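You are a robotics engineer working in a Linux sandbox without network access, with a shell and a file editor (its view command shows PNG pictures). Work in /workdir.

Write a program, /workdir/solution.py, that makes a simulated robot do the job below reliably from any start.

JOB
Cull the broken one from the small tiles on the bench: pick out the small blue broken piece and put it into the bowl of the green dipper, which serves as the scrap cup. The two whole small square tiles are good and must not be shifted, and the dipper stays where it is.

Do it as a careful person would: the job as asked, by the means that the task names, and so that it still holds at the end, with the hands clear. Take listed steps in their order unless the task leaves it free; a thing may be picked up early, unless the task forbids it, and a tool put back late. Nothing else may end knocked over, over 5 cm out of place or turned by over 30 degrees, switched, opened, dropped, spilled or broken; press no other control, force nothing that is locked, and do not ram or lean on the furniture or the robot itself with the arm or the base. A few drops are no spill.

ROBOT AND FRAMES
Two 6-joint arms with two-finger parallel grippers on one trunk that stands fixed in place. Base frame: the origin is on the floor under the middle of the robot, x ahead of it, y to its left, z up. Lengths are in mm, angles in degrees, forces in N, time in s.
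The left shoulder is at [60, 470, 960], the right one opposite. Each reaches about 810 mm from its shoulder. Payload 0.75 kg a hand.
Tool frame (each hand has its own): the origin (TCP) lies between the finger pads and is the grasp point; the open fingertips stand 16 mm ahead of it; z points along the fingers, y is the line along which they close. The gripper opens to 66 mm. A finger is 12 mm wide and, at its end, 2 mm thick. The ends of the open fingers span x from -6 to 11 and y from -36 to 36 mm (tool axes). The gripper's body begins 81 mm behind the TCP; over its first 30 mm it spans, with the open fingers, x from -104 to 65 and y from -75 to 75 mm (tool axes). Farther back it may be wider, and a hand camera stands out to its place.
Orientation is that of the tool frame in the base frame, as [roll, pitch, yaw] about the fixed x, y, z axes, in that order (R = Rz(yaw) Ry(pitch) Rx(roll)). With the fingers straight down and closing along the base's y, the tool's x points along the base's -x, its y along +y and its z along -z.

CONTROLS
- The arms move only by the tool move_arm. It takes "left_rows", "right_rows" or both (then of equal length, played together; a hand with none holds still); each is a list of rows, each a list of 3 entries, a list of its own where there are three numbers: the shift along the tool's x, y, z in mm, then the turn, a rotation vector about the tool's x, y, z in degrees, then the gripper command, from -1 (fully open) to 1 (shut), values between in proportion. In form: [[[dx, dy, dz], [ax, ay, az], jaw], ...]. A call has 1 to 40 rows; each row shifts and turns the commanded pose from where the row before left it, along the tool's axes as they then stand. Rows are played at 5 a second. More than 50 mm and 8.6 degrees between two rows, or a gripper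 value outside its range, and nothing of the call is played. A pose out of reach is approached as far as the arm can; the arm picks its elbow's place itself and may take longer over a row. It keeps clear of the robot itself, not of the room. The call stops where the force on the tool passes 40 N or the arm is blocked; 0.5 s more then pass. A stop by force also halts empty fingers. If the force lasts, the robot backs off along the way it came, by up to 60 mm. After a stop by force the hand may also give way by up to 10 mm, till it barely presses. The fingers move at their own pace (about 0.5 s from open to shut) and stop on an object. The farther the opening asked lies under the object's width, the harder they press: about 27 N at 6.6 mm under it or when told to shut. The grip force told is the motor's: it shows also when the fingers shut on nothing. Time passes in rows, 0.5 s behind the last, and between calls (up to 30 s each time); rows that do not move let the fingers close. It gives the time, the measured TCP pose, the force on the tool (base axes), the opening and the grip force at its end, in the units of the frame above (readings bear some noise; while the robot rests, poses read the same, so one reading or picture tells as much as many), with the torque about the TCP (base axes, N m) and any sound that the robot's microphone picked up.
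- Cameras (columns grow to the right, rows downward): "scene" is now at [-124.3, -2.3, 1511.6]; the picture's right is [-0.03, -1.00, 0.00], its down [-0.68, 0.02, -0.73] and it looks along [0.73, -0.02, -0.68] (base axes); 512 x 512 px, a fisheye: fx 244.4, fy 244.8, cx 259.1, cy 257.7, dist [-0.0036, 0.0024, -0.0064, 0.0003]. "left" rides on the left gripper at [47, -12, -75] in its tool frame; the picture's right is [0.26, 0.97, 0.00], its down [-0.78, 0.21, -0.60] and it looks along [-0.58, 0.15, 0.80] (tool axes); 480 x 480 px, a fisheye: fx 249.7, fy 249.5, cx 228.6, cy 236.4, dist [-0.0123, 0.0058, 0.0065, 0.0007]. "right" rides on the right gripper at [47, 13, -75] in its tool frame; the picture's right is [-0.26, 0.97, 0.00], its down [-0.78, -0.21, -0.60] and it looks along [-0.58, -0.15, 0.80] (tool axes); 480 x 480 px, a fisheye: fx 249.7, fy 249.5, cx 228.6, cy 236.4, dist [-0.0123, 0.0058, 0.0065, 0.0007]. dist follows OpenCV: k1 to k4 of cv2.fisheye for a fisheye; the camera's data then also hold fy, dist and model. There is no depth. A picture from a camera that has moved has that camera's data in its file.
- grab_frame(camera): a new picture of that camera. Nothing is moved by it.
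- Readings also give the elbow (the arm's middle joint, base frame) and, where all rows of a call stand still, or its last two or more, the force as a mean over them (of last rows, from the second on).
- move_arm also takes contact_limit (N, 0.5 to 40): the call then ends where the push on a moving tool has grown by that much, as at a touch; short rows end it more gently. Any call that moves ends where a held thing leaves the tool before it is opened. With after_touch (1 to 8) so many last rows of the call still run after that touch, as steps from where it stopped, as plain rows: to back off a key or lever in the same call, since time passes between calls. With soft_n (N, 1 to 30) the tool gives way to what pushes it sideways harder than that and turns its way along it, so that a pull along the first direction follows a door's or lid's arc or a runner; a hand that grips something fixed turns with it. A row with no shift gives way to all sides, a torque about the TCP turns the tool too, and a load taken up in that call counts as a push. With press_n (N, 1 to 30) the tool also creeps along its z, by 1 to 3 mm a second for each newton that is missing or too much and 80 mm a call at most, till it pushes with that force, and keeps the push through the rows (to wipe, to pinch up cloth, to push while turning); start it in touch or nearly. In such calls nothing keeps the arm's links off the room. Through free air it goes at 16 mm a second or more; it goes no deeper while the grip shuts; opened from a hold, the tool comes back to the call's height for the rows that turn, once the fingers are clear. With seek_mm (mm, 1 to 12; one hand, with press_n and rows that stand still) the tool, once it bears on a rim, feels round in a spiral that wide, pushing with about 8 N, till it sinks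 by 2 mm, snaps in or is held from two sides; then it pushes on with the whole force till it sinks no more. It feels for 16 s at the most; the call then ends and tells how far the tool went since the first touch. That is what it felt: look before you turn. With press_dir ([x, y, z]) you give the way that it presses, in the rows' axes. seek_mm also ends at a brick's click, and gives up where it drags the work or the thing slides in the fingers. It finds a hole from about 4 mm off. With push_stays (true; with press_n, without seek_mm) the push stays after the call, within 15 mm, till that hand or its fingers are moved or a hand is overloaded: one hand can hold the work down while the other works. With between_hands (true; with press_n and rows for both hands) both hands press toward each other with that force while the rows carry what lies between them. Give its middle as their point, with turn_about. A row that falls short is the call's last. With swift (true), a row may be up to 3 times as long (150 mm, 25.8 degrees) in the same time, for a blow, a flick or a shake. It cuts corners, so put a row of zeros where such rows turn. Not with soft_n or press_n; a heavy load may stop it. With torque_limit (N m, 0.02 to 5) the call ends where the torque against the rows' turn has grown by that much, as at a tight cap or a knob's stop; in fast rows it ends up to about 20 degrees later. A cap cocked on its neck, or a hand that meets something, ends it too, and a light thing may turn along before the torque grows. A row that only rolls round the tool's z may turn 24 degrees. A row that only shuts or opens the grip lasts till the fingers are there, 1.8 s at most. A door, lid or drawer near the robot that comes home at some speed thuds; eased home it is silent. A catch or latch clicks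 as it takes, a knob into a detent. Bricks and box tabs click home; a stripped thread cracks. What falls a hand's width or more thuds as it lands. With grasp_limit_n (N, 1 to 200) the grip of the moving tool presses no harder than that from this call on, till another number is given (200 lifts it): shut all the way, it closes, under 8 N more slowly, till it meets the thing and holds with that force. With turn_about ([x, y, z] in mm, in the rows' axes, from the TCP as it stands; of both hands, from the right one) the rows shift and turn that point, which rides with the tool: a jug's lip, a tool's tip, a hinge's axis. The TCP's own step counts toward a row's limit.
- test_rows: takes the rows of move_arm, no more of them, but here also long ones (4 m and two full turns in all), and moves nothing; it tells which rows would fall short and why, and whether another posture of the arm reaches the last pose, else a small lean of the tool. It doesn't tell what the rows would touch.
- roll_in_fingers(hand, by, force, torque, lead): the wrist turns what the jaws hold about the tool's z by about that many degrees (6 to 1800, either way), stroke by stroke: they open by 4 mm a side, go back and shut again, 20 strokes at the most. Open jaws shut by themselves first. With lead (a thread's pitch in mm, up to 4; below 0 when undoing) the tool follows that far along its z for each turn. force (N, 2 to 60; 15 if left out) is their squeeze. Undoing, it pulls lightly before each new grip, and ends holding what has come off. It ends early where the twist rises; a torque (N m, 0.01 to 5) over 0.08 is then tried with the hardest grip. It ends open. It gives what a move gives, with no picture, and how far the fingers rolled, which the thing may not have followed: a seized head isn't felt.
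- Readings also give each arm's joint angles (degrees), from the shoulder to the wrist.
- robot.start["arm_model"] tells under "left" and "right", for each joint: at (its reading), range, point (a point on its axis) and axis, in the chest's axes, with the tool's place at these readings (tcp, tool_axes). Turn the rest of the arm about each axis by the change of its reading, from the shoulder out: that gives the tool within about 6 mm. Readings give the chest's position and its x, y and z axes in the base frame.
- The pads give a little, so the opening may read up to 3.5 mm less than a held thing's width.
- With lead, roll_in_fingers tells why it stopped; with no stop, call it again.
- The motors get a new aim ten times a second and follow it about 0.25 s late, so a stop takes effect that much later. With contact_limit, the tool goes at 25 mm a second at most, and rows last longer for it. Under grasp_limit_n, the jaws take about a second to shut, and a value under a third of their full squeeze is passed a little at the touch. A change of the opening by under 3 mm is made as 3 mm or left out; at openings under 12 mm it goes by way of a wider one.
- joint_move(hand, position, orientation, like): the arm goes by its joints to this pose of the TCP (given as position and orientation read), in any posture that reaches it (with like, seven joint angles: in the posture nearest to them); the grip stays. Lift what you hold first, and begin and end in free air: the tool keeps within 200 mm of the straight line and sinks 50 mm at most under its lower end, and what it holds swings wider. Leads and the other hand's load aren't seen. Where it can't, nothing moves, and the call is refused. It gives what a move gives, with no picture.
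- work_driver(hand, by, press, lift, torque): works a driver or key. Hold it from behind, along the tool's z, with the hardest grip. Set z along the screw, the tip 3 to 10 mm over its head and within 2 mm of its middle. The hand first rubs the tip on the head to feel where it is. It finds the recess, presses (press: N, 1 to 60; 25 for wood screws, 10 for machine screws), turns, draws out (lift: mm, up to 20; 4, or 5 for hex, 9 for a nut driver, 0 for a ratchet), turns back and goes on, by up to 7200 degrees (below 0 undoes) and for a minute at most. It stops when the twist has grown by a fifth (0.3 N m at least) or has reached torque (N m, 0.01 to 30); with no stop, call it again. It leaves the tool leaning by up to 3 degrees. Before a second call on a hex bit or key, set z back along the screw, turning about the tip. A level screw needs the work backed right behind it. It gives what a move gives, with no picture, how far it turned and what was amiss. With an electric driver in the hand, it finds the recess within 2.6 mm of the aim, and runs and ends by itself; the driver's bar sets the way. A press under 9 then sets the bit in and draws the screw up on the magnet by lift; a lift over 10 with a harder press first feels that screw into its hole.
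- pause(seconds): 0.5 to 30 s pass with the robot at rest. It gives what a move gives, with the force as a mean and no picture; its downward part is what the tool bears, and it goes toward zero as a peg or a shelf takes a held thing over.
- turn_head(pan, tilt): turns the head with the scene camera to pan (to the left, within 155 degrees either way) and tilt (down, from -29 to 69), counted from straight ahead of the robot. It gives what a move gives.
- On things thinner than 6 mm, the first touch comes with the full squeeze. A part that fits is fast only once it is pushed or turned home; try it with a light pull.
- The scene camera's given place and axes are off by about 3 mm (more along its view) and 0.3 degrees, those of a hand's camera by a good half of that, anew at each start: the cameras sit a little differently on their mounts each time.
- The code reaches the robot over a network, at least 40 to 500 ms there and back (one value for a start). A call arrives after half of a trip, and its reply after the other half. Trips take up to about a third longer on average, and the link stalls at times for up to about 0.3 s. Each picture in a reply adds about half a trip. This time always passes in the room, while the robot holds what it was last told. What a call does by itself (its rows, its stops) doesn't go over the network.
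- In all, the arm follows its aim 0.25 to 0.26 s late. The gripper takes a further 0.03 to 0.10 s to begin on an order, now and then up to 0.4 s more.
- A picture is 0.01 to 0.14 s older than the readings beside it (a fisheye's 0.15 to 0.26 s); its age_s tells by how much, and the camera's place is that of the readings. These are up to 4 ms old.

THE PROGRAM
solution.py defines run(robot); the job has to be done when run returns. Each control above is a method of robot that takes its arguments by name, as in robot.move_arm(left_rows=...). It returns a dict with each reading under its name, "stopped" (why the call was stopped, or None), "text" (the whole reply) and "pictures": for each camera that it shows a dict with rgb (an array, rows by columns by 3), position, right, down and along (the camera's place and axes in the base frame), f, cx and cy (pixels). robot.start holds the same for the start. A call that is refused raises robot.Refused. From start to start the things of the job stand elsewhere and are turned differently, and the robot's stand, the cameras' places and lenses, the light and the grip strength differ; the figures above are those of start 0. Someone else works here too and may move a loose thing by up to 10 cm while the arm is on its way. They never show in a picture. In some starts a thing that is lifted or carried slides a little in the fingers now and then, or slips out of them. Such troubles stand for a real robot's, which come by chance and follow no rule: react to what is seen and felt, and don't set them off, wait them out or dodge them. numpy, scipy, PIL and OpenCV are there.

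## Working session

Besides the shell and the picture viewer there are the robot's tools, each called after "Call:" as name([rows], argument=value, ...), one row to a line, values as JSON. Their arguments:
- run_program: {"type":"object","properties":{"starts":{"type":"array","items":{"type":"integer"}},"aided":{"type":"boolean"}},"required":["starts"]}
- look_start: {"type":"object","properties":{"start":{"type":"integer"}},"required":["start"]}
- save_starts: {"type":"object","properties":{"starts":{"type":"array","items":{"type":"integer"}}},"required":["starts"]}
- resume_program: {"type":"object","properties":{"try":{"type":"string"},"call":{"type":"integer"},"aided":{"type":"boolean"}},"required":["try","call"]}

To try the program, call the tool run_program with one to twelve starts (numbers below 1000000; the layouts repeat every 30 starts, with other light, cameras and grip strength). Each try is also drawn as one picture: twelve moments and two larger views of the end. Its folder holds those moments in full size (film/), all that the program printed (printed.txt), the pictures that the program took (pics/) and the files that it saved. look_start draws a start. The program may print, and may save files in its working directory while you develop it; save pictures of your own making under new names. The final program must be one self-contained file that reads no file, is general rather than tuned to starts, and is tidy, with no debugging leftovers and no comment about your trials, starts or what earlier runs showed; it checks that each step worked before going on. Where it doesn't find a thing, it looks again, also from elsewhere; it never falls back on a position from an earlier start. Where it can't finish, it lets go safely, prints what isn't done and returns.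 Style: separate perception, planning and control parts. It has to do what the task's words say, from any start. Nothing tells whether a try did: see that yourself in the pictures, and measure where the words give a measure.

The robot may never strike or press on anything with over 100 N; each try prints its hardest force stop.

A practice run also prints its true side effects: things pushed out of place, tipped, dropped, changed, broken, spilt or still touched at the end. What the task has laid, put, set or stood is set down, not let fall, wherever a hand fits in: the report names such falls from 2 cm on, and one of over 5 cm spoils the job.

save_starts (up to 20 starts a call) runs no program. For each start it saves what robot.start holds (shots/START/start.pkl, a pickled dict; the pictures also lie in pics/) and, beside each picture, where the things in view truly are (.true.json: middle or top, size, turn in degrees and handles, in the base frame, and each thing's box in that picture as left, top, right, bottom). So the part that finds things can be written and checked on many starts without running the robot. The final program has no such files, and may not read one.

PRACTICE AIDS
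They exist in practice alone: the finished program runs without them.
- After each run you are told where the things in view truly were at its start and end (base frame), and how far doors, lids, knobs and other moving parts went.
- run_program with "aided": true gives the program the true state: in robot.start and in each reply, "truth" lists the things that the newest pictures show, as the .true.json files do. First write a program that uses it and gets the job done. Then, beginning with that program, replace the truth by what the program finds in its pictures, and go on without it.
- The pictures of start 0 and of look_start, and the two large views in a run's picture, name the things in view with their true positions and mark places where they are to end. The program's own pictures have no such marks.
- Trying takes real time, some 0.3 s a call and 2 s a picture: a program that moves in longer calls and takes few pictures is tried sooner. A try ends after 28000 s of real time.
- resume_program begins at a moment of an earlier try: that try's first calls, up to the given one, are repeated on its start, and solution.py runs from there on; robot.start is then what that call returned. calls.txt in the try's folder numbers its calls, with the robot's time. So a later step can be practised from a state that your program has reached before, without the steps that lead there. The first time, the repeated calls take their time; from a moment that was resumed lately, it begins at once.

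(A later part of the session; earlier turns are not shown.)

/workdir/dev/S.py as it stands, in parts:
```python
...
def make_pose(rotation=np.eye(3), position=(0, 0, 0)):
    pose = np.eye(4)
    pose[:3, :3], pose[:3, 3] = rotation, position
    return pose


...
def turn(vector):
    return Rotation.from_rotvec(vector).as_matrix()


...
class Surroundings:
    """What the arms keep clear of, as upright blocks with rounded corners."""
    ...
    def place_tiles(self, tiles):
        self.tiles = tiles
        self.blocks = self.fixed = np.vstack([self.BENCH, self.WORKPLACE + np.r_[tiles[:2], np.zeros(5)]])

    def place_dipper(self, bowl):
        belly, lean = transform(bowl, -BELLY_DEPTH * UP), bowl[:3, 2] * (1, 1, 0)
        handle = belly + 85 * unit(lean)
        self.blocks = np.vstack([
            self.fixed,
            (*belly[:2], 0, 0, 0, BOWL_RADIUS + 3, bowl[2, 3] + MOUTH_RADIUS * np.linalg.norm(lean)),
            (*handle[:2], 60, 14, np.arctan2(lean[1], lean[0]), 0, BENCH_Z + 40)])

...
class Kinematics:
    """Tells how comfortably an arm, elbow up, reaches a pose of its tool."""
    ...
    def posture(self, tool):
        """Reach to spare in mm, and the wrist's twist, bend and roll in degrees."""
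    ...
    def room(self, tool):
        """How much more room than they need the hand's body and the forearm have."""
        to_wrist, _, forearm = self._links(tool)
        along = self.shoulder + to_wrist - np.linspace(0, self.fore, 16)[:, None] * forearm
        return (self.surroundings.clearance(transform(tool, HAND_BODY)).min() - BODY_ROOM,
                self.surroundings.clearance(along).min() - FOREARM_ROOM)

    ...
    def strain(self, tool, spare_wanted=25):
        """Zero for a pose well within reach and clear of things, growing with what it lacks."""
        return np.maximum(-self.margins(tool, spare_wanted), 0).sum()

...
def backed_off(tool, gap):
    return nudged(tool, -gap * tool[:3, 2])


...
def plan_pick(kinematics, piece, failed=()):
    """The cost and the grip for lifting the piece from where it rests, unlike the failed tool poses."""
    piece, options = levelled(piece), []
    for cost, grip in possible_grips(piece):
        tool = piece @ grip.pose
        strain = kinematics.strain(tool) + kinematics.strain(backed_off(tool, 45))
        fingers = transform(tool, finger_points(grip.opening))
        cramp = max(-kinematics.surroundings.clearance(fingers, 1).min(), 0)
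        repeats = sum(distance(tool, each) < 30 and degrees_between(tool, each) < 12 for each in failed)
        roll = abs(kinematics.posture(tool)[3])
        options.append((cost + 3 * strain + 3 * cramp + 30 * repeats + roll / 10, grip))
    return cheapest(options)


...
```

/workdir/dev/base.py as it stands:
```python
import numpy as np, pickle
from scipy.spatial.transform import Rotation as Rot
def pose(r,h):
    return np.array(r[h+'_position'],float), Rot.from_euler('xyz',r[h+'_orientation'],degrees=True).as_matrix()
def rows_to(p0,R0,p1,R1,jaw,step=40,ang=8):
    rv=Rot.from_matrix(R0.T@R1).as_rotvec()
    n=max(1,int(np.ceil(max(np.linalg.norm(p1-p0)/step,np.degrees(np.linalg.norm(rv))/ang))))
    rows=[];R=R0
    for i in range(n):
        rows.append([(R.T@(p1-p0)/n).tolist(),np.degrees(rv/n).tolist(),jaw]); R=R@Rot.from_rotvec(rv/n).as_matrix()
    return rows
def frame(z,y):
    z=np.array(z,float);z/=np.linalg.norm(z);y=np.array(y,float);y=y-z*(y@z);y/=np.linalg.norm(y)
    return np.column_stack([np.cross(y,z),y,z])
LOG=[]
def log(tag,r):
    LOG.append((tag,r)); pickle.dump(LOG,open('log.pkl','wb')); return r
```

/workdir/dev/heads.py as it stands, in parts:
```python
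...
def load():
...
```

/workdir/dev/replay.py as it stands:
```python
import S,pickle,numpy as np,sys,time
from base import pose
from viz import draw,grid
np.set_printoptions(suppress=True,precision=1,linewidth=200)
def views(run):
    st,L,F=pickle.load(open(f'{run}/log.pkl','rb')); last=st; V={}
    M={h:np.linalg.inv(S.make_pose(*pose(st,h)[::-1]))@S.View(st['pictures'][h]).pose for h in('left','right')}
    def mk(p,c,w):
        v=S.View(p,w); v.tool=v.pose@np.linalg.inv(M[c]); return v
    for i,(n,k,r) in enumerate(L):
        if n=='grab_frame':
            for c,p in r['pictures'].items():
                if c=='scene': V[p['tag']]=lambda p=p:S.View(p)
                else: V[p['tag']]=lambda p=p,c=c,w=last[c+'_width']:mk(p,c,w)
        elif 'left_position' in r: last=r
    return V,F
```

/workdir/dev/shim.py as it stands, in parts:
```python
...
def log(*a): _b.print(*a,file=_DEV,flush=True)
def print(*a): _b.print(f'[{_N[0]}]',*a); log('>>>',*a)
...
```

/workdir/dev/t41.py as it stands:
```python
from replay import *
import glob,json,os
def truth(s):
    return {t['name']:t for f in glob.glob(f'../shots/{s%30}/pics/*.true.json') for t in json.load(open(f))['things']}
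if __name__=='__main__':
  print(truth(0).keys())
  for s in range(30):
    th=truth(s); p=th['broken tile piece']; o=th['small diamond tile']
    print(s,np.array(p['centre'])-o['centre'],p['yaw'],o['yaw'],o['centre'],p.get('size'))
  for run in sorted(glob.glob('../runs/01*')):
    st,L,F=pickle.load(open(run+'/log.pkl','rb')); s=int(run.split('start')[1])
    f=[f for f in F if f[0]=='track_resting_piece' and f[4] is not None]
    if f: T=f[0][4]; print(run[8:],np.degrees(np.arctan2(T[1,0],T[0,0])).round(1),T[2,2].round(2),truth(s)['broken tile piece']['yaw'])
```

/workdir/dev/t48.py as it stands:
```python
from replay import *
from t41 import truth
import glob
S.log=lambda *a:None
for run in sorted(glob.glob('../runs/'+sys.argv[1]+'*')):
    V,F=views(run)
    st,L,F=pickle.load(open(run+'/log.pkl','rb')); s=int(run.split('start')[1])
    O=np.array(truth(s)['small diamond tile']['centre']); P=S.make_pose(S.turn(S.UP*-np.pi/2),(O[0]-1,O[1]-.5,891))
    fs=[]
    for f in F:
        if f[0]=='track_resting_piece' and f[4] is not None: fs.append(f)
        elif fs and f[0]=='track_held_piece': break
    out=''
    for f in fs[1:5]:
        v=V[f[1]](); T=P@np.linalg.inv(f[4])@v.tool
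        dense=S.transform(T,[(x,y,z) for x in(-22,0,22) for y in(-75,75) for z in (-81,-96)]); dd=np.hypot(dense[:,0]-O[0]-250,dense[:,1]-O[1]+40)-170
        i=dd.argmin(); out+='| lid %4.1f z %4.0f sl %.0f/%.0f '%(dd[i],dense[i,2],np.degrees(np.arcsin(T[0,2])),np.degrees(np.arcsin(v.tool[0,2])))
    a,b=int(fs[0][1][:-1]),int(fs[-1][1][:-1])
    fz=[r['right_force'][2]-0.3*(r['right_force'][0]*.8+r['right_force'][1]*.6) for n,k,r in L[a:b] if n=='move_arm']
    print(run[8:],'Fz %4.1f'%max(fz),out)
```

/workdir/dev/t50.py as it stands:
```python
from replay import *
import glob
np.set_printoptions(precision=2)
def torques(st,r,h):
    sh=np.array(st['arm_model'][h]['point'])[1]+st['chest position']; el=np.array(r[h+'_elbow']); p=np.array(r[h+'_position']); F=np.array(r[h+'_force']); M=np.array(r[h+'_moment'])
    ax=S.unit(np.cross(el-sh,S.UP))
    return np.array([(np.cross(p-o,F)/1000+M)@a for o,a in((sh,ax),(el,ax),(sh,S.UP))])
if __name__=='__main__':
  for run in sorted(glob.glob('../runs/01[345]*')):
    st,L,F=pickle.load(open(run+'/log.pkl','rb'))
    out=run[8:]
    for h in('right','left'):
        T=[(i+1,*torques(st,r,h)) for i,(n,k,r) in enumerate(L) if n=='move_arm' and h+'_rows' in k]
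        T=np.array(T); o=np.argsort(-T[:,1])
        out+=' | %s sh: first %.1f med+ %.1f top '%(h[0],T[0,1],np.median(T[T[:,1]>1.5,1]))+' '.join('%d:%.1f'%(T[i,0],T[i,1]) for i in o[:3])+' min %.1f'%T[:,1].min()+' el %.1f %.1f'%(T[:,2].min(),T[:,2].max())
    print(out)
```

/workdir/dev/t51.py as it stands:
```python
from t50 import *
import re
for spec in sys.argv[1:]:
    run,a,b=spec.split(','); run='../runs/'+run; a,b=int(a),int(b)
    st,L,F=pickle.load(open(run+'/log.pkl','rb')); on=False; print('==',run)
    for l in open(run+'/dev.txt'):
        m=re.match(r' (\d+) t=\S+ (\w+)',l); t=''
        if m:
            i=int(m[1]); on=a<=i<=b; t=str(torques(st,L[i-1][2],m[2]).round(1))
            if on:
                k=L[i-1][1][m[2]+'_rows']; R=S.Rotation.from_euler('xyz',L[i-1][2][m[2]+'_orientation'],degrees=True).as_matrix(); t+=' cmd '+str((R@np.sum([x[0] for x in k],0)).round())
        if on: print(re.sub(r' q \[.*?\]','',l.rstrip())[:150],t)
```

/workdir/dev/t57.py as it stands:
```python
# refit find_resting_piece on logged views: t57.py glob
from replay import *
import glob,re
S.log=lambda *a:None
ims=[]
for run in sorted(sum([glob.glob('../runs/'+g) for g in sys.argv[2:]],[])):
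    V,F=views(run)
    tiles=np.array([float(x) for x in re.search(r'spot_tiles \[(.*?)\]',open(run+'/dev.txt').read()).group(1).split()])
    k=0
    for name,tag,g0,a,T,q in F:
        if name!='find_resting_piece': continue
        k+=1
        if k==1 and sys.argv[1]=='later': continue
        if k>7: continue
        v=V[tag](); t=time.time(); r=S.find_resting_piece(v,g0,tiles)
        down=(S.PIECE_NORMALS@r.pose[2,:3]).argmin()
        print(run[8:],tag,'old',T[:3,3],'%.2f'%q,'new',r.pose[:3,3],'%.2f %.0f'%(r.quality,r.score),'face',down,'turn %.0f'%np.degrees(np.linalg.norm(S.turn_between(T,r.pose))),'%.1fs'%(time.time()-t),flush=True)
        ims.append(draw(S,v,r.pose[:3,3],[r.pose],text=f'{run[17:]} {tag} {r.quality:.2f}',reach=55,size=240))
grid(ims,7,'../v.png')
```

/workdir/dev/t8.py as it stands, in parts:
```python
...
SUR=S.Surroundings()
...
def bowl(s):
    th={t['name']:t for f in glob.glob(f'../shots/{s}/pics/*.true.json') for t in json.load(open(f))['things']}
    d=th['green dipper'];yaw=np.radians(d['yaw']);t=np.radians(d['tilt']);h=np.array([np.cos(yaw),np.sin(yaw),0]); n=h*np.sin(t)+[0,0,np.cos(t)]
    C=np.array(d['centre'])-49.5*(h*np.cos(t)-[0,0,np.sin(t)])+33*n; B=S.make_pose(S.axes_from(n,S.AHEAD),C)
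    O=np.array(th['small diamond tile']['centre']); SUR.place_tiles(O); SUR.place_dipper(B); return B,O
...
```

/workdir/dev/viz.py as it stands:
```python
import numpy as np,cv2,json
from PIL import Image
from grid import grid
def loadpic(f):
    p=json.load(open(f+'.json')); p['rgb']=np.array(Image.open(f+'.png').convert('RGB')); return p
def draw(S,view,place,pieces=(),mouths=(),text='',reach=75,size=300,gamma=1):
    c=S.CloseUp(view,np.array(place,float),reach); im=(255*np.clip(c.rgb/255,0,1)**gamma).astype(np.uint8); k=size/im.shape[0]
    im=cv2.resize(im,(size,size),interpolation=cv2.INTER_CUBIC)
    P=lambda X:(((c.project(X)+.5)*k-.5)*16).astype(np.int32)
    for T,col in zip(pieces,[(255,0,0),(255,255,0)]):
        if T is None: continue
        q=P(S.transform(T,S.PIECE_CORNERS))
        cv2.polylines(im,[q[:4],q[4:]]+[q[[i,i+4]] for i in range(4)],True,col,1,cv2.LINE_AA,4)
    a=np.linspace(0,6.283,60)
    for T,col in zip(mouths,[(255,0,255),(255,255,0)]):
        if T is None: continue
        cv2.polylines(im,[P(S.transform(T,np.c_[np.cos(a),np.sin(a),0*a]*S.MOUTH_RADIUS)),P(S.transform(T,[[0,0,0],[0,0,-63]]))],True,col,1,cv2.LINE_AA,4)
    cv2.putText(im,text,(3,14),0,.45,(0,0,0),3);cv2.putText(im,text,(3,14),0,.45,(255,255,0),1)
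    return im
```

```bash
cd /workdir/dev; python3 t51.py 022_start302,13,30; sed -n 15,75p ../runs/022_start302/dev.txt | cut -c1-150; python3 t48.py 022
```

```text
== ../runs/022_start302
 14 t=39.9 right n=21 [540.3, -136.1, 982.1] F [4.5, 3.9, 6.7] w 65.9 0.0 T3.3 [3.3 3.  0.3] cmd [  88.  258. -146.]
   [15r] find_resting_piece q=0.84 (array([ 552.2, -135.9,  885.6]), array([ -5.8, -11.9,  -5.4])) 
 16 t=48.0 right n=3 [540.2, -136.4, 979.3] F [-3.8, -3.3, 1.8] w 65.9 0.0 T1.0 [ 1.  -0.4 -0.3] cmd [0. 0. 0.]
 17 t=50.6 right n=9 [548.5, -150.7, 944.7] F [-29.3, -16.6, -7.6] w 65.9 0.1 T-4.5 [-4.5 -7.8  1.2] cmd [  7. -15. -34.]
 18 t=52.4 right n=5 [550.6, -151.3, 948.3] F [-31.0, -16.8, -7.9] w 65.9 0.0 T-4.6 [-4.6 -7.9  1.6] cmd [ 2. -1.  4.]
   [19r] track_resting_piece q=0.85 (array([ 550.9, -134.2,  884.6]), array([-1.3,  1.7, -1. ])) [ 1.7 -2.3  0.8] 
      gap 45 miss [ 0.2 -2.4 -1.5] 
 20 t=55.9 right n=10 [551.1, -151.6, 947.8] F [-23.1, -13.8, -8.0] w 65.9 0.1 T-4.6 stopped in row 8 (right hand): the force on the tool passed its l [-4.6 -6.8  0.5] cmd [-2.  4.  4.]
>>> Setback: the right arm was stopped: stopped in row 8 (right hand): the force on the tool passed its limit at 40 N (the readings are from after the 
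 21 t=58.6 right n=10 [544.3, -165.8, 988.3] F [5.6, 3.8, -6.5] w 65.9 0.1 T-3.5 [-3.5 -0.7  0.1] cmd [ -7. -15.  61.]
 22 t=63.6 right n=21 [283.6, -265.7, 1140.7] F [11.2, 8.7, 7.7] w 65.9 0.1 T0.2 [ 0.2  4.4 -0.3] cmd [-200.  130.  151.]
      green 0.495 
   [24s] spot_bowl [543.  71. 920.] 
 25 t=69.9 left n=17 [448.7, 30.1, 1029.1] F [-8.6, 10.6, -2.1] w 65.9 0.0 T-0.7 [-0.7 -3.5  0.4] cmd [  86. -292.  -46.]
 27 t=73.3 left n=11 [542.5, 144.7, 1017.8] F [-7.1, 2.7, -8.2] w 65.9 0.1 T-4.0 [-4.  -4.3 -1. ] cmd [ 94. 118.   5.]
        tilt 20 to 96 
   [28l] find_bowl q=0.96 (array([534.1,  69.5, 924.2]), array([-9.1, -1.1,  4.2])) [-20.   -2.1   0. ] 
 29 t=85.5 left n=17 [284.9, 266.7, 1133.5] F [12.4, -10.2, 7.7] w 65.9 0.2 T-0.1 [-0.1  4.7  0.2] cmd [-241.   13.  177.]
      peak 0.210 
   [31s] spot_piece [ 558. -124.  891.] 
   [15r] find_resting_piece q=0.84 (array([ 552.2, -135.9,  885.6]), array([ -5.8, -11.9,  -5.4])) 
 16 t=48.0 right n=3 [540.2, -136.4, 979.3] F [-3.8, -3.3, 1.8] w 65.9 0.0 T1.0 q [ 35  38  49   0  78 -56]   
 17 t=50.6 right n=9 [548.5, -150.7, 944.7] F [-29.3, -16.6, -7.6] w 65.9 0.1 T-4.5 q [ 30  48  38   8  88 -62]   
 18 t=52.4 right n=5 [550.6, -151.3, 948.3] F [-31.0, -16.8, -7.9] w 65.9 0.0 T-4.6 q [ 30  49  35   8  90 -62]   
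   [19r] track_resting_piece q=0.85 (array([ 550.9, -134.2,  884.6]), array([-1.3,  1.7, -1. ])) [ 1.7 -2.3  0.8]
      gap 45 miss [ 0.2 -2.4 -1.5]
 20 t=55.9 right n=10 [551.1, -151.6, 947.8] F [-23.1, -13.8, -8.0] w 65.9 0.1 T-4.6 q [ 30  48  38   8  88 -62] stopped in row 8 (right hand): the fo
>>> Setback: the right arm was stopped: stopped in row 8 (right hand): the force on the tool passed its limit at 40 N (the readings are from after the
 21 t=58.6 right n=10 [544.3, -165.8, 988.3] F [5.6, 3.8, -6.5] w 65.9 0.1 T-3.5 q [ 29  48  29   8  98 -62]   
 22 t=63.6 right n=21 [283.6, -265.7, 1140.7] F [11.2, 8.7, 7.7] w 65.9 0.1 T0.2 q [ 42  -9  84   0 105  42]   
      green 0.495
   [24s] spot_bowl [543.  71. 920.]
 25 t=69.9 left n=17 [448.7, 30.1, 1029.1] F [-8.6, 10.6, -2.1] w 65.9 0.0 T-0.7 q [50 27 62 -5 62 12]   
 27 t=73.3 left n=11 [542.5, 144.7, 1017.8] F [-7.1, 2.7, -8.2] w 65.9 0.1 T-4.0 q [33 27 64  5 62 -9]   
        tilt 20 to 96
   [28l] find_bowl q=0.96 (array([534.1,  69.5, 924.2]), array([-9.1, -1.1,  4.2])) [-20.   -2.1   0. ]
 29 t=85.5 left n=17 [284.9, 266.7, 1133.5] F [12.4, -10.2, 7.7] w 65.9 0.2 T-0.1 q [ 42  -9  86   0 104  42]   
      peak 0.210
   [31s] spot_piece [ 558. -124.  891.]
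 32 t=91.9 right n=18 [540.7, -135.6, 986.4] F [5.8, 3.9, 7.8] w 65.9 0.0 T3.9 q [35 38 48  0 78 36]   
   [33r] find_resting_piece q=0.95 (array([ 551. , -139. ,  882.9]), array([ -7. , -15. ,  -8.1])) 
 34 t=103.8 right n=22 [547.4, -171.9, 984.3] F [-26.5, -14.4, -7.5] w 65.9 0.0 T-3.9 q [ 28  43  40  11  90 116]   
 35 t=105.2 right n=3 [547.7, -171.9, 984.5] F [-24.5, -13.0, -6.1] w 65.9 0.0 T-3.2 q [ 28  43  40  11  90 116]   
 36 t=107.8 right n=9 [554.2, -166.0, 947.2] F [7.0, 2.6, 7.1] w 65.9 0.0 T3.7 q [ 28  44  45  11  83 115]   
 37 t=110.0 right n=7 [549.0, -163.4, 939.8] F [30.6, 15.0, 4.2] w 65.9 0.1 T2.6 q [ 28  44  46  11  82 115]   
 38 t=111.8 right n=5 [548.8, -163.4, 940.0] F [19.8, 10.1, -1.2] w 65.9 0.0 T0.2 q [ 28  44  46  11  82 115]   
 39 t=113.5 right n=4 [548.4, -163.6, 944.4] F [-7.2, -2.7, -8.8] w 65.9 0.1 T-4.8 q [ 28  44  46  11  83 115]   
   [40r] track_resting_piece q=0.94 (array([ 546.1, -134.7,  883.2]), array([-4.9,  4.3,  0.3])) [-0.3 -2.2  0.7]
      gap 45 miss [-5.5  4.2 -2. ]
 41 t=117.2 right n=9 [547.5, -155.5, 933.6] F [-0.6, -1.9, 5.1] w 65.9 0.0 T2.5 q [ 29  44  47  11  81 115]   
 42 t=119.2 right n=6 [544.8, -153.9, 922.6] F [8.8, 4.3, 6.6] w 65.9 0.1 T3.8 q [ 29  44  49  11  79 115]   
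 43 t=121.0 right n=5 [544.1, -155.1, 921.5] F [-18.8, -10.4, -3.0] w 65.9 0.0 T-2.1 q [ 29  44  49  11  80 115]   
 44 t=122.6 right n=4 [543.9, -155.1, 924.2] F [-26.9, -14.3, -5.8] w 65.9 0.1 T-4.0 q [ 29  44  48  11  80 115]   
   [45r] track_resting_piece q=0.97 (array([ 546.2, -133.5,  883.5]), array([0.1, 1.2, 0.3])) [-0.4  1.3  0.2]
      gap 25 miss [-2.8 -1.2  0.2]
 46 t=125.5 right n=5 [545.7, -152.6, 912.9] F [-24.4, -14.4, -2.6] w 65.9 0.2 T-3.3 q [ 29  46  48  11  80 116]   
 47 t=127.3 right n=5 [546.5, -151.0, 912.2] F [-24.7, -14.7, -3.0] w 65.9 0.1 T-3.2 q [ 30  46  48  11  80 116]   
   [48r] track_resting_piece q=0.95 (array([ 546.3, -132.9,  884. ]), array([0. , 0.5, 0.5])) [ 0.3 -0.  -0.2]
      gap 12 miss [-2.1  1.2  0. ]
 49 t=129.8 right n=4 [546.3, -146.8, 905.6] F [-17.3, -10.4, 0.0] w 65.9 0.0 T-1.6 q [ 30  47  48  11  79 116]   
 50 t=131.4 right n=4 [547.6, -145.2, 903.0] F [2.3, 0.9, 5.7] w 65.9 0.0 T3.1 q [ 30  47  48  11  78 116]   
 51 t=133.2 right n=5 [548.1, -144.8, 902.5] F [5.7, 2.8, 6.2] w 65.9 0.1 T3.5 q [ 30  47  48  11  78 116]   
   [52r] track_resting_piece q=0.98 (array([ 546.2, -132.5,  884.1]), array([-0.1,  0.4,  0.2])) [ 0.2 -0.2 -0.1]
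      gap 0 miss [ 1.2  2.8 -0.8]
 53 t=135.7 right n=3 [547.8, -144.4, 901.8] F [-12.0, -8.1, 0.7] w 42.4 32.9 T-0.3 q [ 30  47  48  11  78 116]   
 54 t=138.1 right n=8 [539.5, -145.8, 942.4] F [-2.0, -1.8, -10.3] w 42.4 33.0 T-5.6 q [ 30  46  42  11  86 118]   
   [55r] track_held_piece q=0.96 (array([ 532.9, -132.9,  923.9]), array([-2.4,  0.9,  0. ])) [ 0.4  0.1 -1.8]
 56 t=143.8 right n=18 [557.3, -34.1, 1023.2] F [1.2, 0.8, 4.7] w 42.4 32.6 T2.6 q [ 30  42  49  48  58 101]   
 57 t=146.2 right n=8 [556.9, -30.6, 998.2] F [6.4, 2.5, 5.9] w 42.4 32.9 T3.3 q [31 43 53 50 55 98]   
   [58r] track_held_piece q=0.91 (array([552.5,  -8.7, 993.2]), array([-0.2,  0.1,  0. ])) [1.9 0.5 1.1]
 59 t=152.2 left n=20 [514.0, 46.0, 1081.5] F [-18.1, 14.0, -5.2] w 65.9 0.1 T-0.7 q [35 25 65 36 48 21]   
   [60l] track_piece q=0.96 (array([555.5, -16.8, 998.7]), array([ 3. , -8.1,  5.5])) [-0.  -0.9 -3.3]
 61 t=155.2 left n=3 [514.6, 45.4, 1082.4] F [-9.4, 8.3, -1.7] w 52.1 0.1 T0.2 q [35 25 65 36 48 21]   
 62 t=157.8 left n=9 [534.8, 40.7, 1046.5] F [-19.0, 11.9, -4.5] w 52.1 0.0 T-1.3 q [34 30 64 39 46 17]   
 63 t=160.0 left n=7 [536.7, 40.9, 1048.5] F [18.0, -12.4, 4.1] w 52.1 0.0 T0.4 q [34 30 64 38 45 17]   
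 64 t=161.8 left n=5 [537.2, 44.2, 1045.0] F [21.2, -15.2, 1.6] w 52.1 0.1 T-1.0 q [34 30 64 39 45 16]   
 65 t=163.7 left n=5 [536.1, 44.7, 1047.1] F [20.4, -14.3, 0.2] w 52.1 0.0 T-1.9 q [34 30 64 39 46 16]   
   [66l] track_piece q=0.83 (array([551.6, -16.2, 996.7]), array([-4. ,  0.6, -2. ])) [ 0.3  0.2 -0.5]
      gap 60 miss [-3.5  1.7  0.2]
 67 t=168.1 left n=11 [540.6, 23.6, 1027.8] F [-19.1, 15.0, -3.3] w 52.1 0.0 T-0.8 q [35 34 60 38 45 18]   
 68 t=169.9 left n=5 [542.5, 20.5, 1029.3] F [-2.3, 2.0, 2.5] w 52.1 0.1 T1.7 q [36 35 60 38 44 19]   
022_start300 Fz  5.5 | lid 14.9 z 1018 sl 3/1 | lid 17.1 z  993 sl 4/1 | lid 14.2 z  988 sl 4/1 
022_start301 Fz  6.1 | lid 21.3 z 1020 sl 5/2 | lid 16.6 z  993 sl 4/1 | lid 15.8 z  987 sl 5/1 
022_start302 Fz  6.0 | lid  9.6 z 1039 sl 3/1 | lid 15.8 z 1013 sl 4/1 | lid 12.1 z 1001 sl 3/1 | lid 10.3 z  991 sl 4/1 
022_start303 Fz  5.9 | lid 15.5 z 1015 sl 4/7 | lid 16.5 z 1002 sl 4/7 | lid 15.4 z  994 sl 5/7 
022_start304 Fz  5.6 | lid 16.0 z 1017 sl 5/4 | lid 16.0 z  999 sl 5/4 | lid 15.7 z  989 sl 5/4 
022_start305 Fz  5.7 | lid 17.6 z 1017 sl 4/4 | lid 17.3 z  998 sl 5/4 | lid 17.6 z  990 sl 6/5 
022_start306 Fz  5.5 | lid 18.4 z 1016 sl 5/5 | lid 18.4 z 1001 sl 6/6 | lid 17.1 z  990 sl 5/5 
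022_start307 Fz  5.8 | lid 14.0 z 1016 sl 4/3 | lid 15.1 z 1003 sl 4/4 | lid 15.0 z  985 sl 4/3 
022_start308 Fz  6.3 | lid 12.6 z 1016 sl 2/4 | lid 15.9 z 1004 sl 5/7 | lid 15.6 z  988 sl 5/7 
022_start309 Fz  6.0 | lid 14.8 z 1015 sl 3/3 | lid 14.0 z 1003 sl 3/3 | lid 14.8 z  991 sl 4/4 
022_start310 Fz  5.4 | lid 12.2 z 1016 sl 4/3 | lid 13.1 z  995 sl 3/2 | lid 12.6 z  987 sl 3/2 
022_start311 Fz  6.2 | lid 13.0 z 1016 sl 4/5 | lid 13.6 z 1003 sl 4/5 | lid 14.4 z  994 sl 6/5 
```

```bash
cd /workdir/dev; cat > t58.py <<'E'
from replay import *
import glob
for run in sorted(sum((glob.glob('../runs/%s*'%a) for a in sys.argv[1:]),[])):
    st,L,F=pickle.load(open(f'{run}/log.pkl','rb'))
    K={h:S.Kinematics(st['arm_model'][h],st['chest position'],S.Surroundings()) for h in('left','right')}
    rows=[]
    for i,(n,k,r) in enumerate(L):
        if n!='move_arm': continue
        h='left' if 'left_rows' in k else 'right'
        T=S.make_pose(*pose(r,h)[::-1])
        rows.append((np.linalg.norm(r[h+'_force']),i+1,h[0],K[h].posture(T)[0],r[h+'_joint angles'][3],r[h+'_width'],T[2,3]))
    o=run[8:]
    for h in 'rl':
        o+=' | '+'%.0fN call %d %s spare %.0f elbow %.0f w %.0f z %.0f'%max(x for x in rows if x[2]==h)
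    print(o)
E
python3 t58.py 019 020 022; cat t45.py
```

```text
019_start182 | 33N call 17 r spare 28 elbow 46 w 66 z 944 | 32N call 59 l spare 24 elbow 43 w 17 z 1013
019_start187 | 31N call 7 r spare 24 elbow 43 w 66 z 1034 | 33N call 57 l spare 23 elbow 43 w 17 z 1017
019_start210 | 25N call 23 r spare 71 elbow 67 w 66 z 934 | 33N call 77 l spare 22 elbow 42 w 17 z 932
019_start214 | 21N call 29 r spare 109 elbow 81 w 66 z 914 | 28N call 72 l spare 56 elbow 61 w 17 z 938
019_start218 | 20N call 56 r spare 112 elbow 82 w 66 z 1040 | 31N call 58 l spare 21 elbow 42 w 17 z 1021
019_start220 | 24N call 20 r spare 74 elbow 68 w 66 z 933 | 28N call 68 l spare 30 elbow 47 w 25 z 929
019_start224 | 23N call 56 r spare 64 elbow 64 w 66 z 1031 | 34N call 58 l spare 23 elbow 43 w 17 z 1025
019_start232 | 24N call 56 r spare 62 elbow 64 w 66 z 1030 | 26N call 58 l spare 21 elbow 42 w 17 z 1018
019_start235 | 30N call 21 r spare 28 elbow 46 w 66 z 925 | 31N call 75 l spare 19 elbow 40 w 25 z 918
019_start237 | 22N call 20 r spare 96 elbow 77 w 66 z 937 | 33N call 58 l spare 23 elbow 43 w 17 z 982
019_start73 | 22N call 21 r spare 93 elbow 76 w 66 z 930 | 34N call 73 l spare 25 elbow 44 w 17 z 933
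019_start83 | 35N call 17 r spare 22 elbow 42 w 66 z 939 | 33N call 72 l spare 28 elbow 46 w 17 z 936
020_start241 | 24N call 18 r spare 60 elbow 62 w 66 z 949 | 32N call 61 l spare 32 elbow 48 w 17 z 953
020_start243 | 36N call 19 r spare 17 elbow 38 w 66 z 949 | 32N call 80 l spare 20 elbow 41 w 17 z 922
020_start245 | 25N call 20 r spare 73 elbow 68 w 66 z 934 | 30N call 64 l spare 20 elbow 41 w 18 z 1002
020_start246 | 22N call 20 r spare 117 elbow 84 w 66 z 938 | 31N call 75 l spare 26 elbow 45 w 17 z 961
020_start249 | 29N call 19 r spare 56 elbow 61 w 66 z 952 | 32N call 69 l spare 23 elbow 43 w 17 z 1010
020_start251 | 22N call 7 r spare 48 elbow 57 w 66 z 1034 | 37N call 78 l spare 24 elbow 44 w 17 z 932
020_start252 | 24N call 49 r spare 81 elbow 71 w 66 z 916 | 32N call 99 l spare 23 elbow 42 w 17 z 960
020_start255 | 25N call 7 r spare 47 elbow 57 w 66 z 1030 | 36N call 83 l spare 25 elbow 44 w 17 z 916
020_start257 | 24N call 19 r spare 84 elbow 72 w 66 z 944 | 35N call 76 l spare 24 elbow 44 w 17 z 992
020_start259 | 22N call 20 r spare 117 elbow 84 w 66 z 934 | 34N call 66 l spare 21 elbow 41 w 17 z 1019
020_start261 | 22N call 7 r spare 49 elbow 58 w 66 z 1037 | 35N call 214 l spare 20 elbow 41 w 65 z 988
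020_start266 | 25N call 21 r spare 78 elbow 70 w 66 z 927 | 31N call 56 l spare 22 elbow 42 w 18 z 1018
022_start300 | 25N call 20 r spare 59 elbow 62 w 66 z 945 | 36N call 83 l spare 19 elbow 40 w 17 z 942
022_start301 | 27N call 20 r spare 60 elbow 62 w 66 z 947 | 31N call 9 l spare 39 elbow 52 w 66 z 1027
022_start302 | 36N call 18 r spare 13 elbow 35 w 66 z 948 | 33N call 79 l spare 23 elbow 43 w 17 z 1006
022_start303 | 35N call 18 r spare 19 elbow 40 w 66 z 940 | 36N call 55 l spare 21 elbow 42 w 52 z 1011
022_start304 | 21N call 21 r spare 113 elbow 82 w 66 z 929 | 28N call 63 l spare 59 elbow 62 w 17 z 961
022_start305 | 24N call 21 r spare 77 elbow 70 w 66 z 938 | 30N call 66 l spare 28 elbow 46 w 17 z 955
022_start306 | 21N call 20 r spare 118 elbow 84 w 66 z 946 | 31N call 58 l spare 27 elbow 45 w 17 z 939
022_start307 | 30N call 7 r spare 24 elbow 44 w 66 z 1034 | 33N call 57 l spare 22 elbow 42 w 17 z 1016
022_start308 | 21N call 25 r spare 142 elbow 91 w 66 z 923 | 33N call 59 l spare 22 elbow 42 w 17 z 1023
022_start309 | 27N call 18 r spare 51 elbow 59 w 66 z 951 | 31N call 54 l spare 21 elbow 41 w 17 z 1011
022_start310 | 23N call 20 r spare 78 elbow 70 w 66 z 936 | 30N call 67 l spare 25 elbow 44 w 17 z 936
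022_start311 | 21N call 22 r spare 141 elbow 91 w 66 z 931 | 33N call 69 l spare 16 elbow 38 w 17 z 928
from t8 import *
S.log=lambda *a:None
from collections import Counter
C=Counter()
for s in (0,2,4,7,13):
    B,O=bowl(s)
    for ex in(-10,0,8,20):
        SUR.place_tiles(O+(ex,0,0)); SUR.place_dipper(B); out=[]
        for yaw in(-93,-86,-80):
          P=S.make_pose(S.turn(S.UP*np.radians(yaw)),(O[0],O[1],891))
          for h in('right','left'):
            c,g=S.plan_pick(K[h],P); T=P@g.pose; out.append('%s c%3.0f z%s'%(h[0],c,np.degrees(np.arcsin(T[:2,2])).round()))
        print(O[:2],ex,*out)
```

```bash
cd /workdir/dev; cat t8.py | head -30; cat > t59.py <<'E'
from t8 import *
S.log=lambda *a:None
import inspect
src=inspect.getsource(S.plan_pick)
for sp in (25,35,42):
    exec(src.replace('kinematics.strain(tool) + kinematics.strain(backed_off(tool, 45))',f'kinematics.strain(tool,{sp}) + kinematics.strain(backed_off(tool, 45),{sp})'),S.__dict__)
    for s in (0,2):
      B,O=bowl(s)
      for ex in(-5,5):
        SUR.place_tiles(O+(ex,0,0)); SUR.place_dipper(B); out=[]
        for yaw in(-93,-86,-80):
            P=S.make_pose(S.turn(S.UP*np.radians(yaw)),(O[0]+3,O[1]-3,886))
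            c,g=S.plan_pick(K['right'],P); T=P@g.pose; out.append('c%3.0f z%s sp%.0f %.0f room%.0f roll%.0f|'%(c,np.degrees(np.arcsin(T[:2,2])).round(),K['right'].posture(T)[0],K['right'].posture(S.backed_off(T,45))[0],K['right'].room(T)[0],K['right'].posture(T)[3]))
        print(sp,O[:2],ex,*out)
E
python3 t59.py
```

```text
import S,pickle,numpy as np,json,glob,time,sys
np.set_printoptions(suppress=True,precision=0,linewidth=200)
st=pickle.load(open('../shots/0/start.pkl','rb'))
SUR=S.Surroundings()
K={h:S.Kinematics(st['arm_model'][h],st['chest position'],SUR) for h in('left','right')}
po=lambda h,T:np.array(K[h].posture(T)).round()
def bowl(s):
    th={t['name']:t for f in glob.glob(f'../shots/{s}/pics/*.true.json') for t in json.load(open(f))['things']}
    d=th['green dipper'];yaw=np.radians(d['yaw']);t=np.radians(d['tilt']);h=np.array([np.cos(yaw),np.sin(yaw),0]); n=h*np.sin(t)+[0,0,np.cos(t)]
    C=np.array(d['centre'])-49.5*(h*np.cos(t)-[0,0,np.sin(t)])+33*n; B=S.make_pose(S.axes_from(n,S.AHEAD),C)
    O=np.array(th['small diamond tile']['centre']); SUR.place_tiles(O); SUR.place_dipper(B); return B,O
if __name__=='__main__':
  for s in range(30):
    B,O=bowl(s); C=B[:3,3]; n=B[:3,2]; side=S.unit(np.cross(S.UP,n)); hd=S.unit(n*(1,1,0))
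    print(s,C[:2]-O[:2],'%.0f'%np.degrees(np.arctan2(n[1],n[0])),end=' '); t0=time.time()
    for h,cs in(('left',-1),('left',1)):
        H=np.linalg.inv(S.face_grip(cs).pose);l=S.plan_lowering(K[h],B,H,18)
        if l is None: print('| none',end=' '); continue
        T=l.tool; P=T@H
        print('| c%4.0f d%3.0f r%3.0f lean %2.0f roll %4.0f view %2.0f along %3.0f'%(l.cost,l.depth,l.parameters[3],np.degrees(np.arccos(-T[2,2])),po(h,T)[3],np.degrees(S.angle_between(S.transform(T,S.CAMERA)-C,n)),(P[:3,3]-C)@hd),np.array(K[h].room(T)),end=' ')
    c,ts=S.plan_bowl_views(K['left'],S.make_pose(position=C)); print('V %.0f'%c,po('left',ts[0])[3],'t%.1f'%(time.time()-t0))
25 [ 500. -130.] -5 c 53 z[ 6. 15.] sp84 80 room-14 roll-58| c 73 z[ 4. 15.] sp79 75 room-20 roll-66| c 92 z[ 2. 16.] sp74 69 room-25 roll-73|
25 [ 500. -130.] 5 c 24 z[ 6. 15.] sp84 80 room-4 roll-58| c 43 z[ 4. 15.] sp79 75 room-10 roll-66| c 56 z[ 2. 16.] sp74 69 room-15 roll-73|
25 [ 550. -130.] -5 c 53 z[ 6. 15.] sp43 40 room-14 roll-60| c 73 z[ 4. 15.] sp38 34 room-20 roll-67| c 92 z[ 2. 16.] sp33 28 room-25 roll-74|
25 [ 550. -130.] 5 c 24 z[ 6. 15.] sp43 40 room-4 roll-60| c 43 z[ 4. 15.] sp38 34 room-10 roll-67| c 56 z[ 2. 16.] sp33 28 room-15 roll-74|
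35 [ 500. -130.] -5 c 53 z[ 6. 15.] sp84 80 room-14 roll-58| c 73 z[ 4. 15.] sp79 75 room-20 roll-66| c 92 z[ 2. 16.] sp74 69 room-25 roll-73|
35 [ 500. -130.] 5 c 24 z[ 6. 15.] sp84 80 room-4 roll-58| c 43 z[ 4. 15.] sp79 75 room-10 roll-66| c 56 z[ 2. 16.] sp74 69 room-15 roll-73|
35 [ 550. -130.] -5 c 53 z[ 6. 15.] sp43 40 room-14 roll-60| c 77 z[ 4. 15.] sp38 34 room-20 roll-67| c119 z[ 1. 21.] sp39 35 room-26 roll-77|
35 [ 550. -130.] 5 c 24 z[ 6. 15.] sp43 40 room-4 roll-60| c 47 z[ 4. 15.] sp38 34 room-10 roll-67| c 75 z[ 1. 21.] sp39 35 room-16 roll-77|
42 [ 500. -130.] -5 c 53 z[ 6. 15.] sp84 80 room-14 roll-58| c 73 z[ 4. 15.] sp79 75 room-20 roll-66| c 92 z[ 2. 16.] sp74 69 room-25 roll-73|
42 [ 500. -130.] 5 c 24 z[ 6. 15.] sp84 80 room-4 roll-58| c 43 z[ 4. 15.] sp79 75 room-10 roll-66| c 56 z[ 2. 16.] sp74 69 room-15 roll-73|
42 [ 550. -130.] -5 c 60 z[ 6. 15.] sp43 40 room-14 roll-60| c 95 z[ 3. 20.] sp46 43 room-21 roll-71| c146 z[ 0. 25.] sp44 42 room-27 roll-81|
42 [ 550. -130.] 5 c 30 z[ 6. 15.] sp43 40 room-4 roll-60| c 50 z[ 3. 20.] sp46 43 room-11 roll-71| c 99 z[ 0. 25.] sp44 42 room-17 roll-81|
```

```bash
cd /workdir/runs; for d in 0*; do if ! grep -q INJECT $d/printed.txt 2>/dev/null; then grep -H "Setback\|Not done" $d/printed.txt | cut -c1-170; fi; done; ls -d 0* | wc -l
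```

```text
006_start20/printed.txt:    raise Setback(f"the {self.name} arm was stopped: {reply['stopped']}")
006_start20/printed.txt:<run_path>.Setback: the left arm was stopped: stopped in row 38 (left hand): the force on the tool passed its limit at 40 N (the readings are from
006_start20/printed.txt:    raise Setback(f"the {self.name} arm was stopped: {reply['stopped']}")
006_start20/printed.txt:<run_path>.Setback: the left arm was stopped: stopped in row 38 (left hand): the force on the tool passed its limit at 40 N (the readings are from
008_start35/printed.txt:[9] Setback: the bowl's mouth is not seen where it was.
008_start35/printed.txt:[90] Setback: the bowl's mouth is not seen where it was.
008_start57/printed.txt:[52] Setback: the bowl's mouth is not seen where it was.
008_start57/printed.txt:[57] Setback: the bowl's mouth is not seen where it was.
009_start57/printed.txt:[68] Setback: the left hand could not be lined up with the piece.
009_start57/printed.txt:[110] Setback: the left hand could not be lined up with the piece.
009_start57/printed.txt:[146] Setback: the left hand could not be lined up with the piece.
009_start57/printed.txt:[181] Setback: the left hand could not be lined up with the piece.
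009_start57/printed.txt:[221] Setback: the left hand could not be lined up with the piece.
009_start57/printed.txt:[266] Setback: the left hand could not be lined up with the piece.
009_start57/printed.txt:[303] Setback: the left hand could not be lined up with the piece.
009_start57/printed.txt:[339] Setback: the left hand could not be lined up with the piece.
009_start57/printed.txt:[375] Setback: the left hand could not be lined up with the piece.
009_start57/printed.txt:[411] Setback: the left hand could not be lined up with the piece.
009_start57/printed.txt:[411] Not done: the broken piece is not in the dipper's bowl.
010_start61/printed.txt:[15] Setback: the piece is no longer where it was spotted.
010_start61/printed.txt:[26] Setback: the left arm was stopped: stopped in row 21 (left hand): the force on the tool passed its limit at 40 N (the readings are from after
010_start61/printed.txt:[37] Setback: the left arm was stopped: stopped in row 21 (left hand): the force on the tool passed its limit at 40 N (the readings are from after
010_start61/printed.txt:[48] Setback: the left arm was stopped: stopped in row 21 (left hand): the force on the tool passed its limit at 51 N (the readings are from after
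010_start61/printed.txt:[59] Setback: the left arm was stopped: stopped in row 21 (left hand): the force on the tool passed its limit at 55 N (the readings are from after
010_start61/printed.txt:[70] Setback: the left arm was stopped: stopped in row 21 (left hand): the force on the tool passed its limit at 50 N (the readings are from after
010_start61/printed.txt:[81] Setback: the left arm was stopped: stopped in row 21 (left hand): the force on the tool passed its limit at 40 N (the readings are from after
010_start61/printed.txt:[92] Setback: the left arm was stopped: stopped in row 21 (left hand): the force on the tool passed its limit at 40 N (the readings are from after
010_start61/printed.txt:[103] Setback: the left arm was stopped: stopped in row 21 (left hand): the force on the tool passed its limit at 40 N (the readings are from afte
010_start61/printed.txt:[115] Setback: the piece is no longer where it was spotted.
010_start61/printed.txt:[118] Not done: the broken piece is not in the dipper's bowl.
010_start63/printed.txt:[36] Setback: the left arm was stopped: stopped in row 18 (left hand): the force on the tool passed its limit at 40 N (the readings are from after
010_start63/printed.txt:[49] Setback: the left arm was stopped: stopped in row 26 (left hand): the arm was blocked (hand on something outside); the commanded pose is now 
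010_start66/printed.txt:[68] Setback: the left hand could not be lined up with the piece.
010_start87/printed.txt:[41] Setback: the right arm was stopped: stopped in row 5 (right hand): the force on the tool passed its limit at 52 N (the readings are from afte
010_start87/printed.txt:[42] Setback: the right arm was stopped: stopped in row 4 (right hand): the force on the tool passed its limit at 40 N (the readings are from afte
010_start87/printed.txt:[51] Setback: the right arm was stopped: stopped in row 36 (right hand): the force on the tool passed its limit at 40 N (the readings are from aft
010_start87/printed.txt:[60] Setback: the right arm was stopped: stopped in row 33 (right hand): the force on the tool passed its limit at 43 N (the readings are from aft
010_start87/printed.txt:[69] Setback: the right arm was stopped: stopped in row 33 (right hand): the force on the tool passed its limit at 42 N (the readings are from aft
010_start87/printed.txt:[78] Setback: the right arm was stopped: stopped in row 33 (right hand): the force on the tool passed its limit at 42 N (the readings are from aft
010_start87/printed.txt:[87] Setback: the right arm was stopped: stopped in row 34 (right hand): the force on the tool passed its limit at 44 N (the readings are from aft
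010_start87/printed.txt:[96] Setback: the right arm was stopped: stopped in row 34 (right hand): the force on the tool passed its limit at 41 N (the readings are from aft
010_start87/printed.txt:[105] Setback: the right arm was stopped: stopped in row 33 (right hand): the force on the tool passed its limit at 40 N (the readings are from af
010_start87/printed.txt:[114] Setback: the right arm was stopped: stopped in row 33 (right hand): the force on the tool passed its limit at 41 N (the readings are from af
010_start87/printed.txt:[116] Setback: the right arm was stopped: stopped in row 12 (right hand): the force on the tool passed its limit at 41 N (the readings are from af
010_start87/printed.txt:[118] Setback: the right arm was stopped: stopped in row 12 (right hand): the force on the tool passed its limit at 41 N (the readings are from af
010_start87/printed.txt:[120] Setback: the right arm was stopped: stopped in row 14 (right hand): the force on the tool passed its limit at 42 N (the readings are from af
010_start87/printed.txt:[120] Not done: the hands could not be brought clear.
010_start87/printed.txt:[122] Not done: the broken piece is not in the dipper's bowl.
013_start73/printed.txt:[42] Setback: the piece had to be laid down, to be taken another way.
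013_start75/printed.txt:[38] Setback: the piece had to be laid down, to be taken another way.
013_start78/printed.txt:[39] Setback: the piece had to be laid down, to be taken another way.
013_start81/printed.txt:[42] Setback: the piece had to be laid down, to be taken another way.
014_start83/printed.txt:[43] Setback: the right arm was stopped: stopped in row 8 (right hand): the force on the tool passed its limit at 40 N (the readings are from afte
022_start302/printed.txt:[20] Setback: the right arm was stopped: stopped in row 8 (right hand): the force on the tool passed its limit at 40 N (the readings are from aft
119
```

```bash
cd /workdir/dev; sed -i 's/        if k>7: continue/        if k>3: continue/' t57.py; python3 t57.py later '021*' | cut -c1-130
```

```text
021_start184 77r old [539.7 -84.2 852.6] 0.96 new [539.7 -84.2 852.6] 0.96 30 face 1 turn 0 3.4s
021_start184 94r old [539.  -83.6 852.7] 0.94 new [539.  -83.6 852.7] 0.94 29 face 1 turn 0 2.7s
021_start189 54r old [ 485.  -102.7  891.5] 0.97 new [ 485.  -102.7  891.5] 0.97 38 face 0 turn 0 2.8s
021_start195 69l old [529.7  30.1 871.6] 0.74 new [529.7  30.1 871.6] 0.74 22 face 3 turn 0 5.6s
021_start195 72r old [521.3  36.4 874.6] 0.50 new [521.3  36.4 874.6] 0.50 -0 face 5 turn 0 6.3s
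021_start270 68r old [560.  -51.6 853.9] 1.00 new [560.  -51.6 853.9] 1.00 33 face 1 turn 0 4.5s
021_start270 71l old [562.5 -42.4 850.9] 0.95 new [562.5 -42.4 850.9] 0.95 23 face 1 turn 0 4.3s
021_start272 75r old [600.4 -64.8 862.1] 0.79 new [600.4 -64.8 862.1] 0.79 23 face 4 turn 0 8.6s
021_start272 106r old [623.  -58.  859.5] 0.42 new [623.  -58.  859.5] 0.42 8 face 1 turn 0 7.8s
021_start274 69r old [539.5 -92.8 887.8] 0.69 new [539.5 -92.8 887.8] 0.69 13 face 4 turn 0 7.9s
021_start274 71r old [538.9 -90.5 894.2] 0.67 new [538.9 -90.5 894.2] 0.67 7 face 5 turn 0 7.3s
021_start277 66r old [510.4 -90.4 856.1] 0.96 new [510.4 -90.4 856.1] 0.96 25 face 1 turn 0 4.0s
021_start277 110r old [ 424.3 -268.3  856.2] 0.96 new [ 424.3 -268.3  856.2] 0.96 27 face 1 turn 0 4.0s
021_start283 70r old [ 609.  -157.8  855. ] 0.94 new [ 609.  -157.8  855. ] 0.94 30 face 0 turn 0 2.7s
021_start283 82r old [ 609.5 -158.5  856.4] 0.88 new [ 609.5 -158.5  856.4] 0.88 26 face 0 turn 0 3.6s
021_start286 49r old [500.2 -26.9 856.8] 0.98 new [500.2 -26.9 856.8] 0.98 27 face 0 turn 0 3.3s
021_start286 69r old [497.8 -23.5 856.3] 1.00 new [497.8 -23.5 856.3] 1.00 25 face 0 turn 0 2.6s
021_start290 70r old [519.2 -31.8 858.2] 0.94 new [519.2 -31.8 858.2] 0.94 26 face 0 turn 0 2.8s
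021_start294 72l old [588.5  35.1 855. ] 0.98 new [588.5  35.1 855. ] 0.98 28 face 0 turn 0 2.7s
021_start294 84l old [593.4  35.1 868.4] 0.60 new [593.4  35.1 868.4] 0.60 1 face 2 turn 0 8.2s
```

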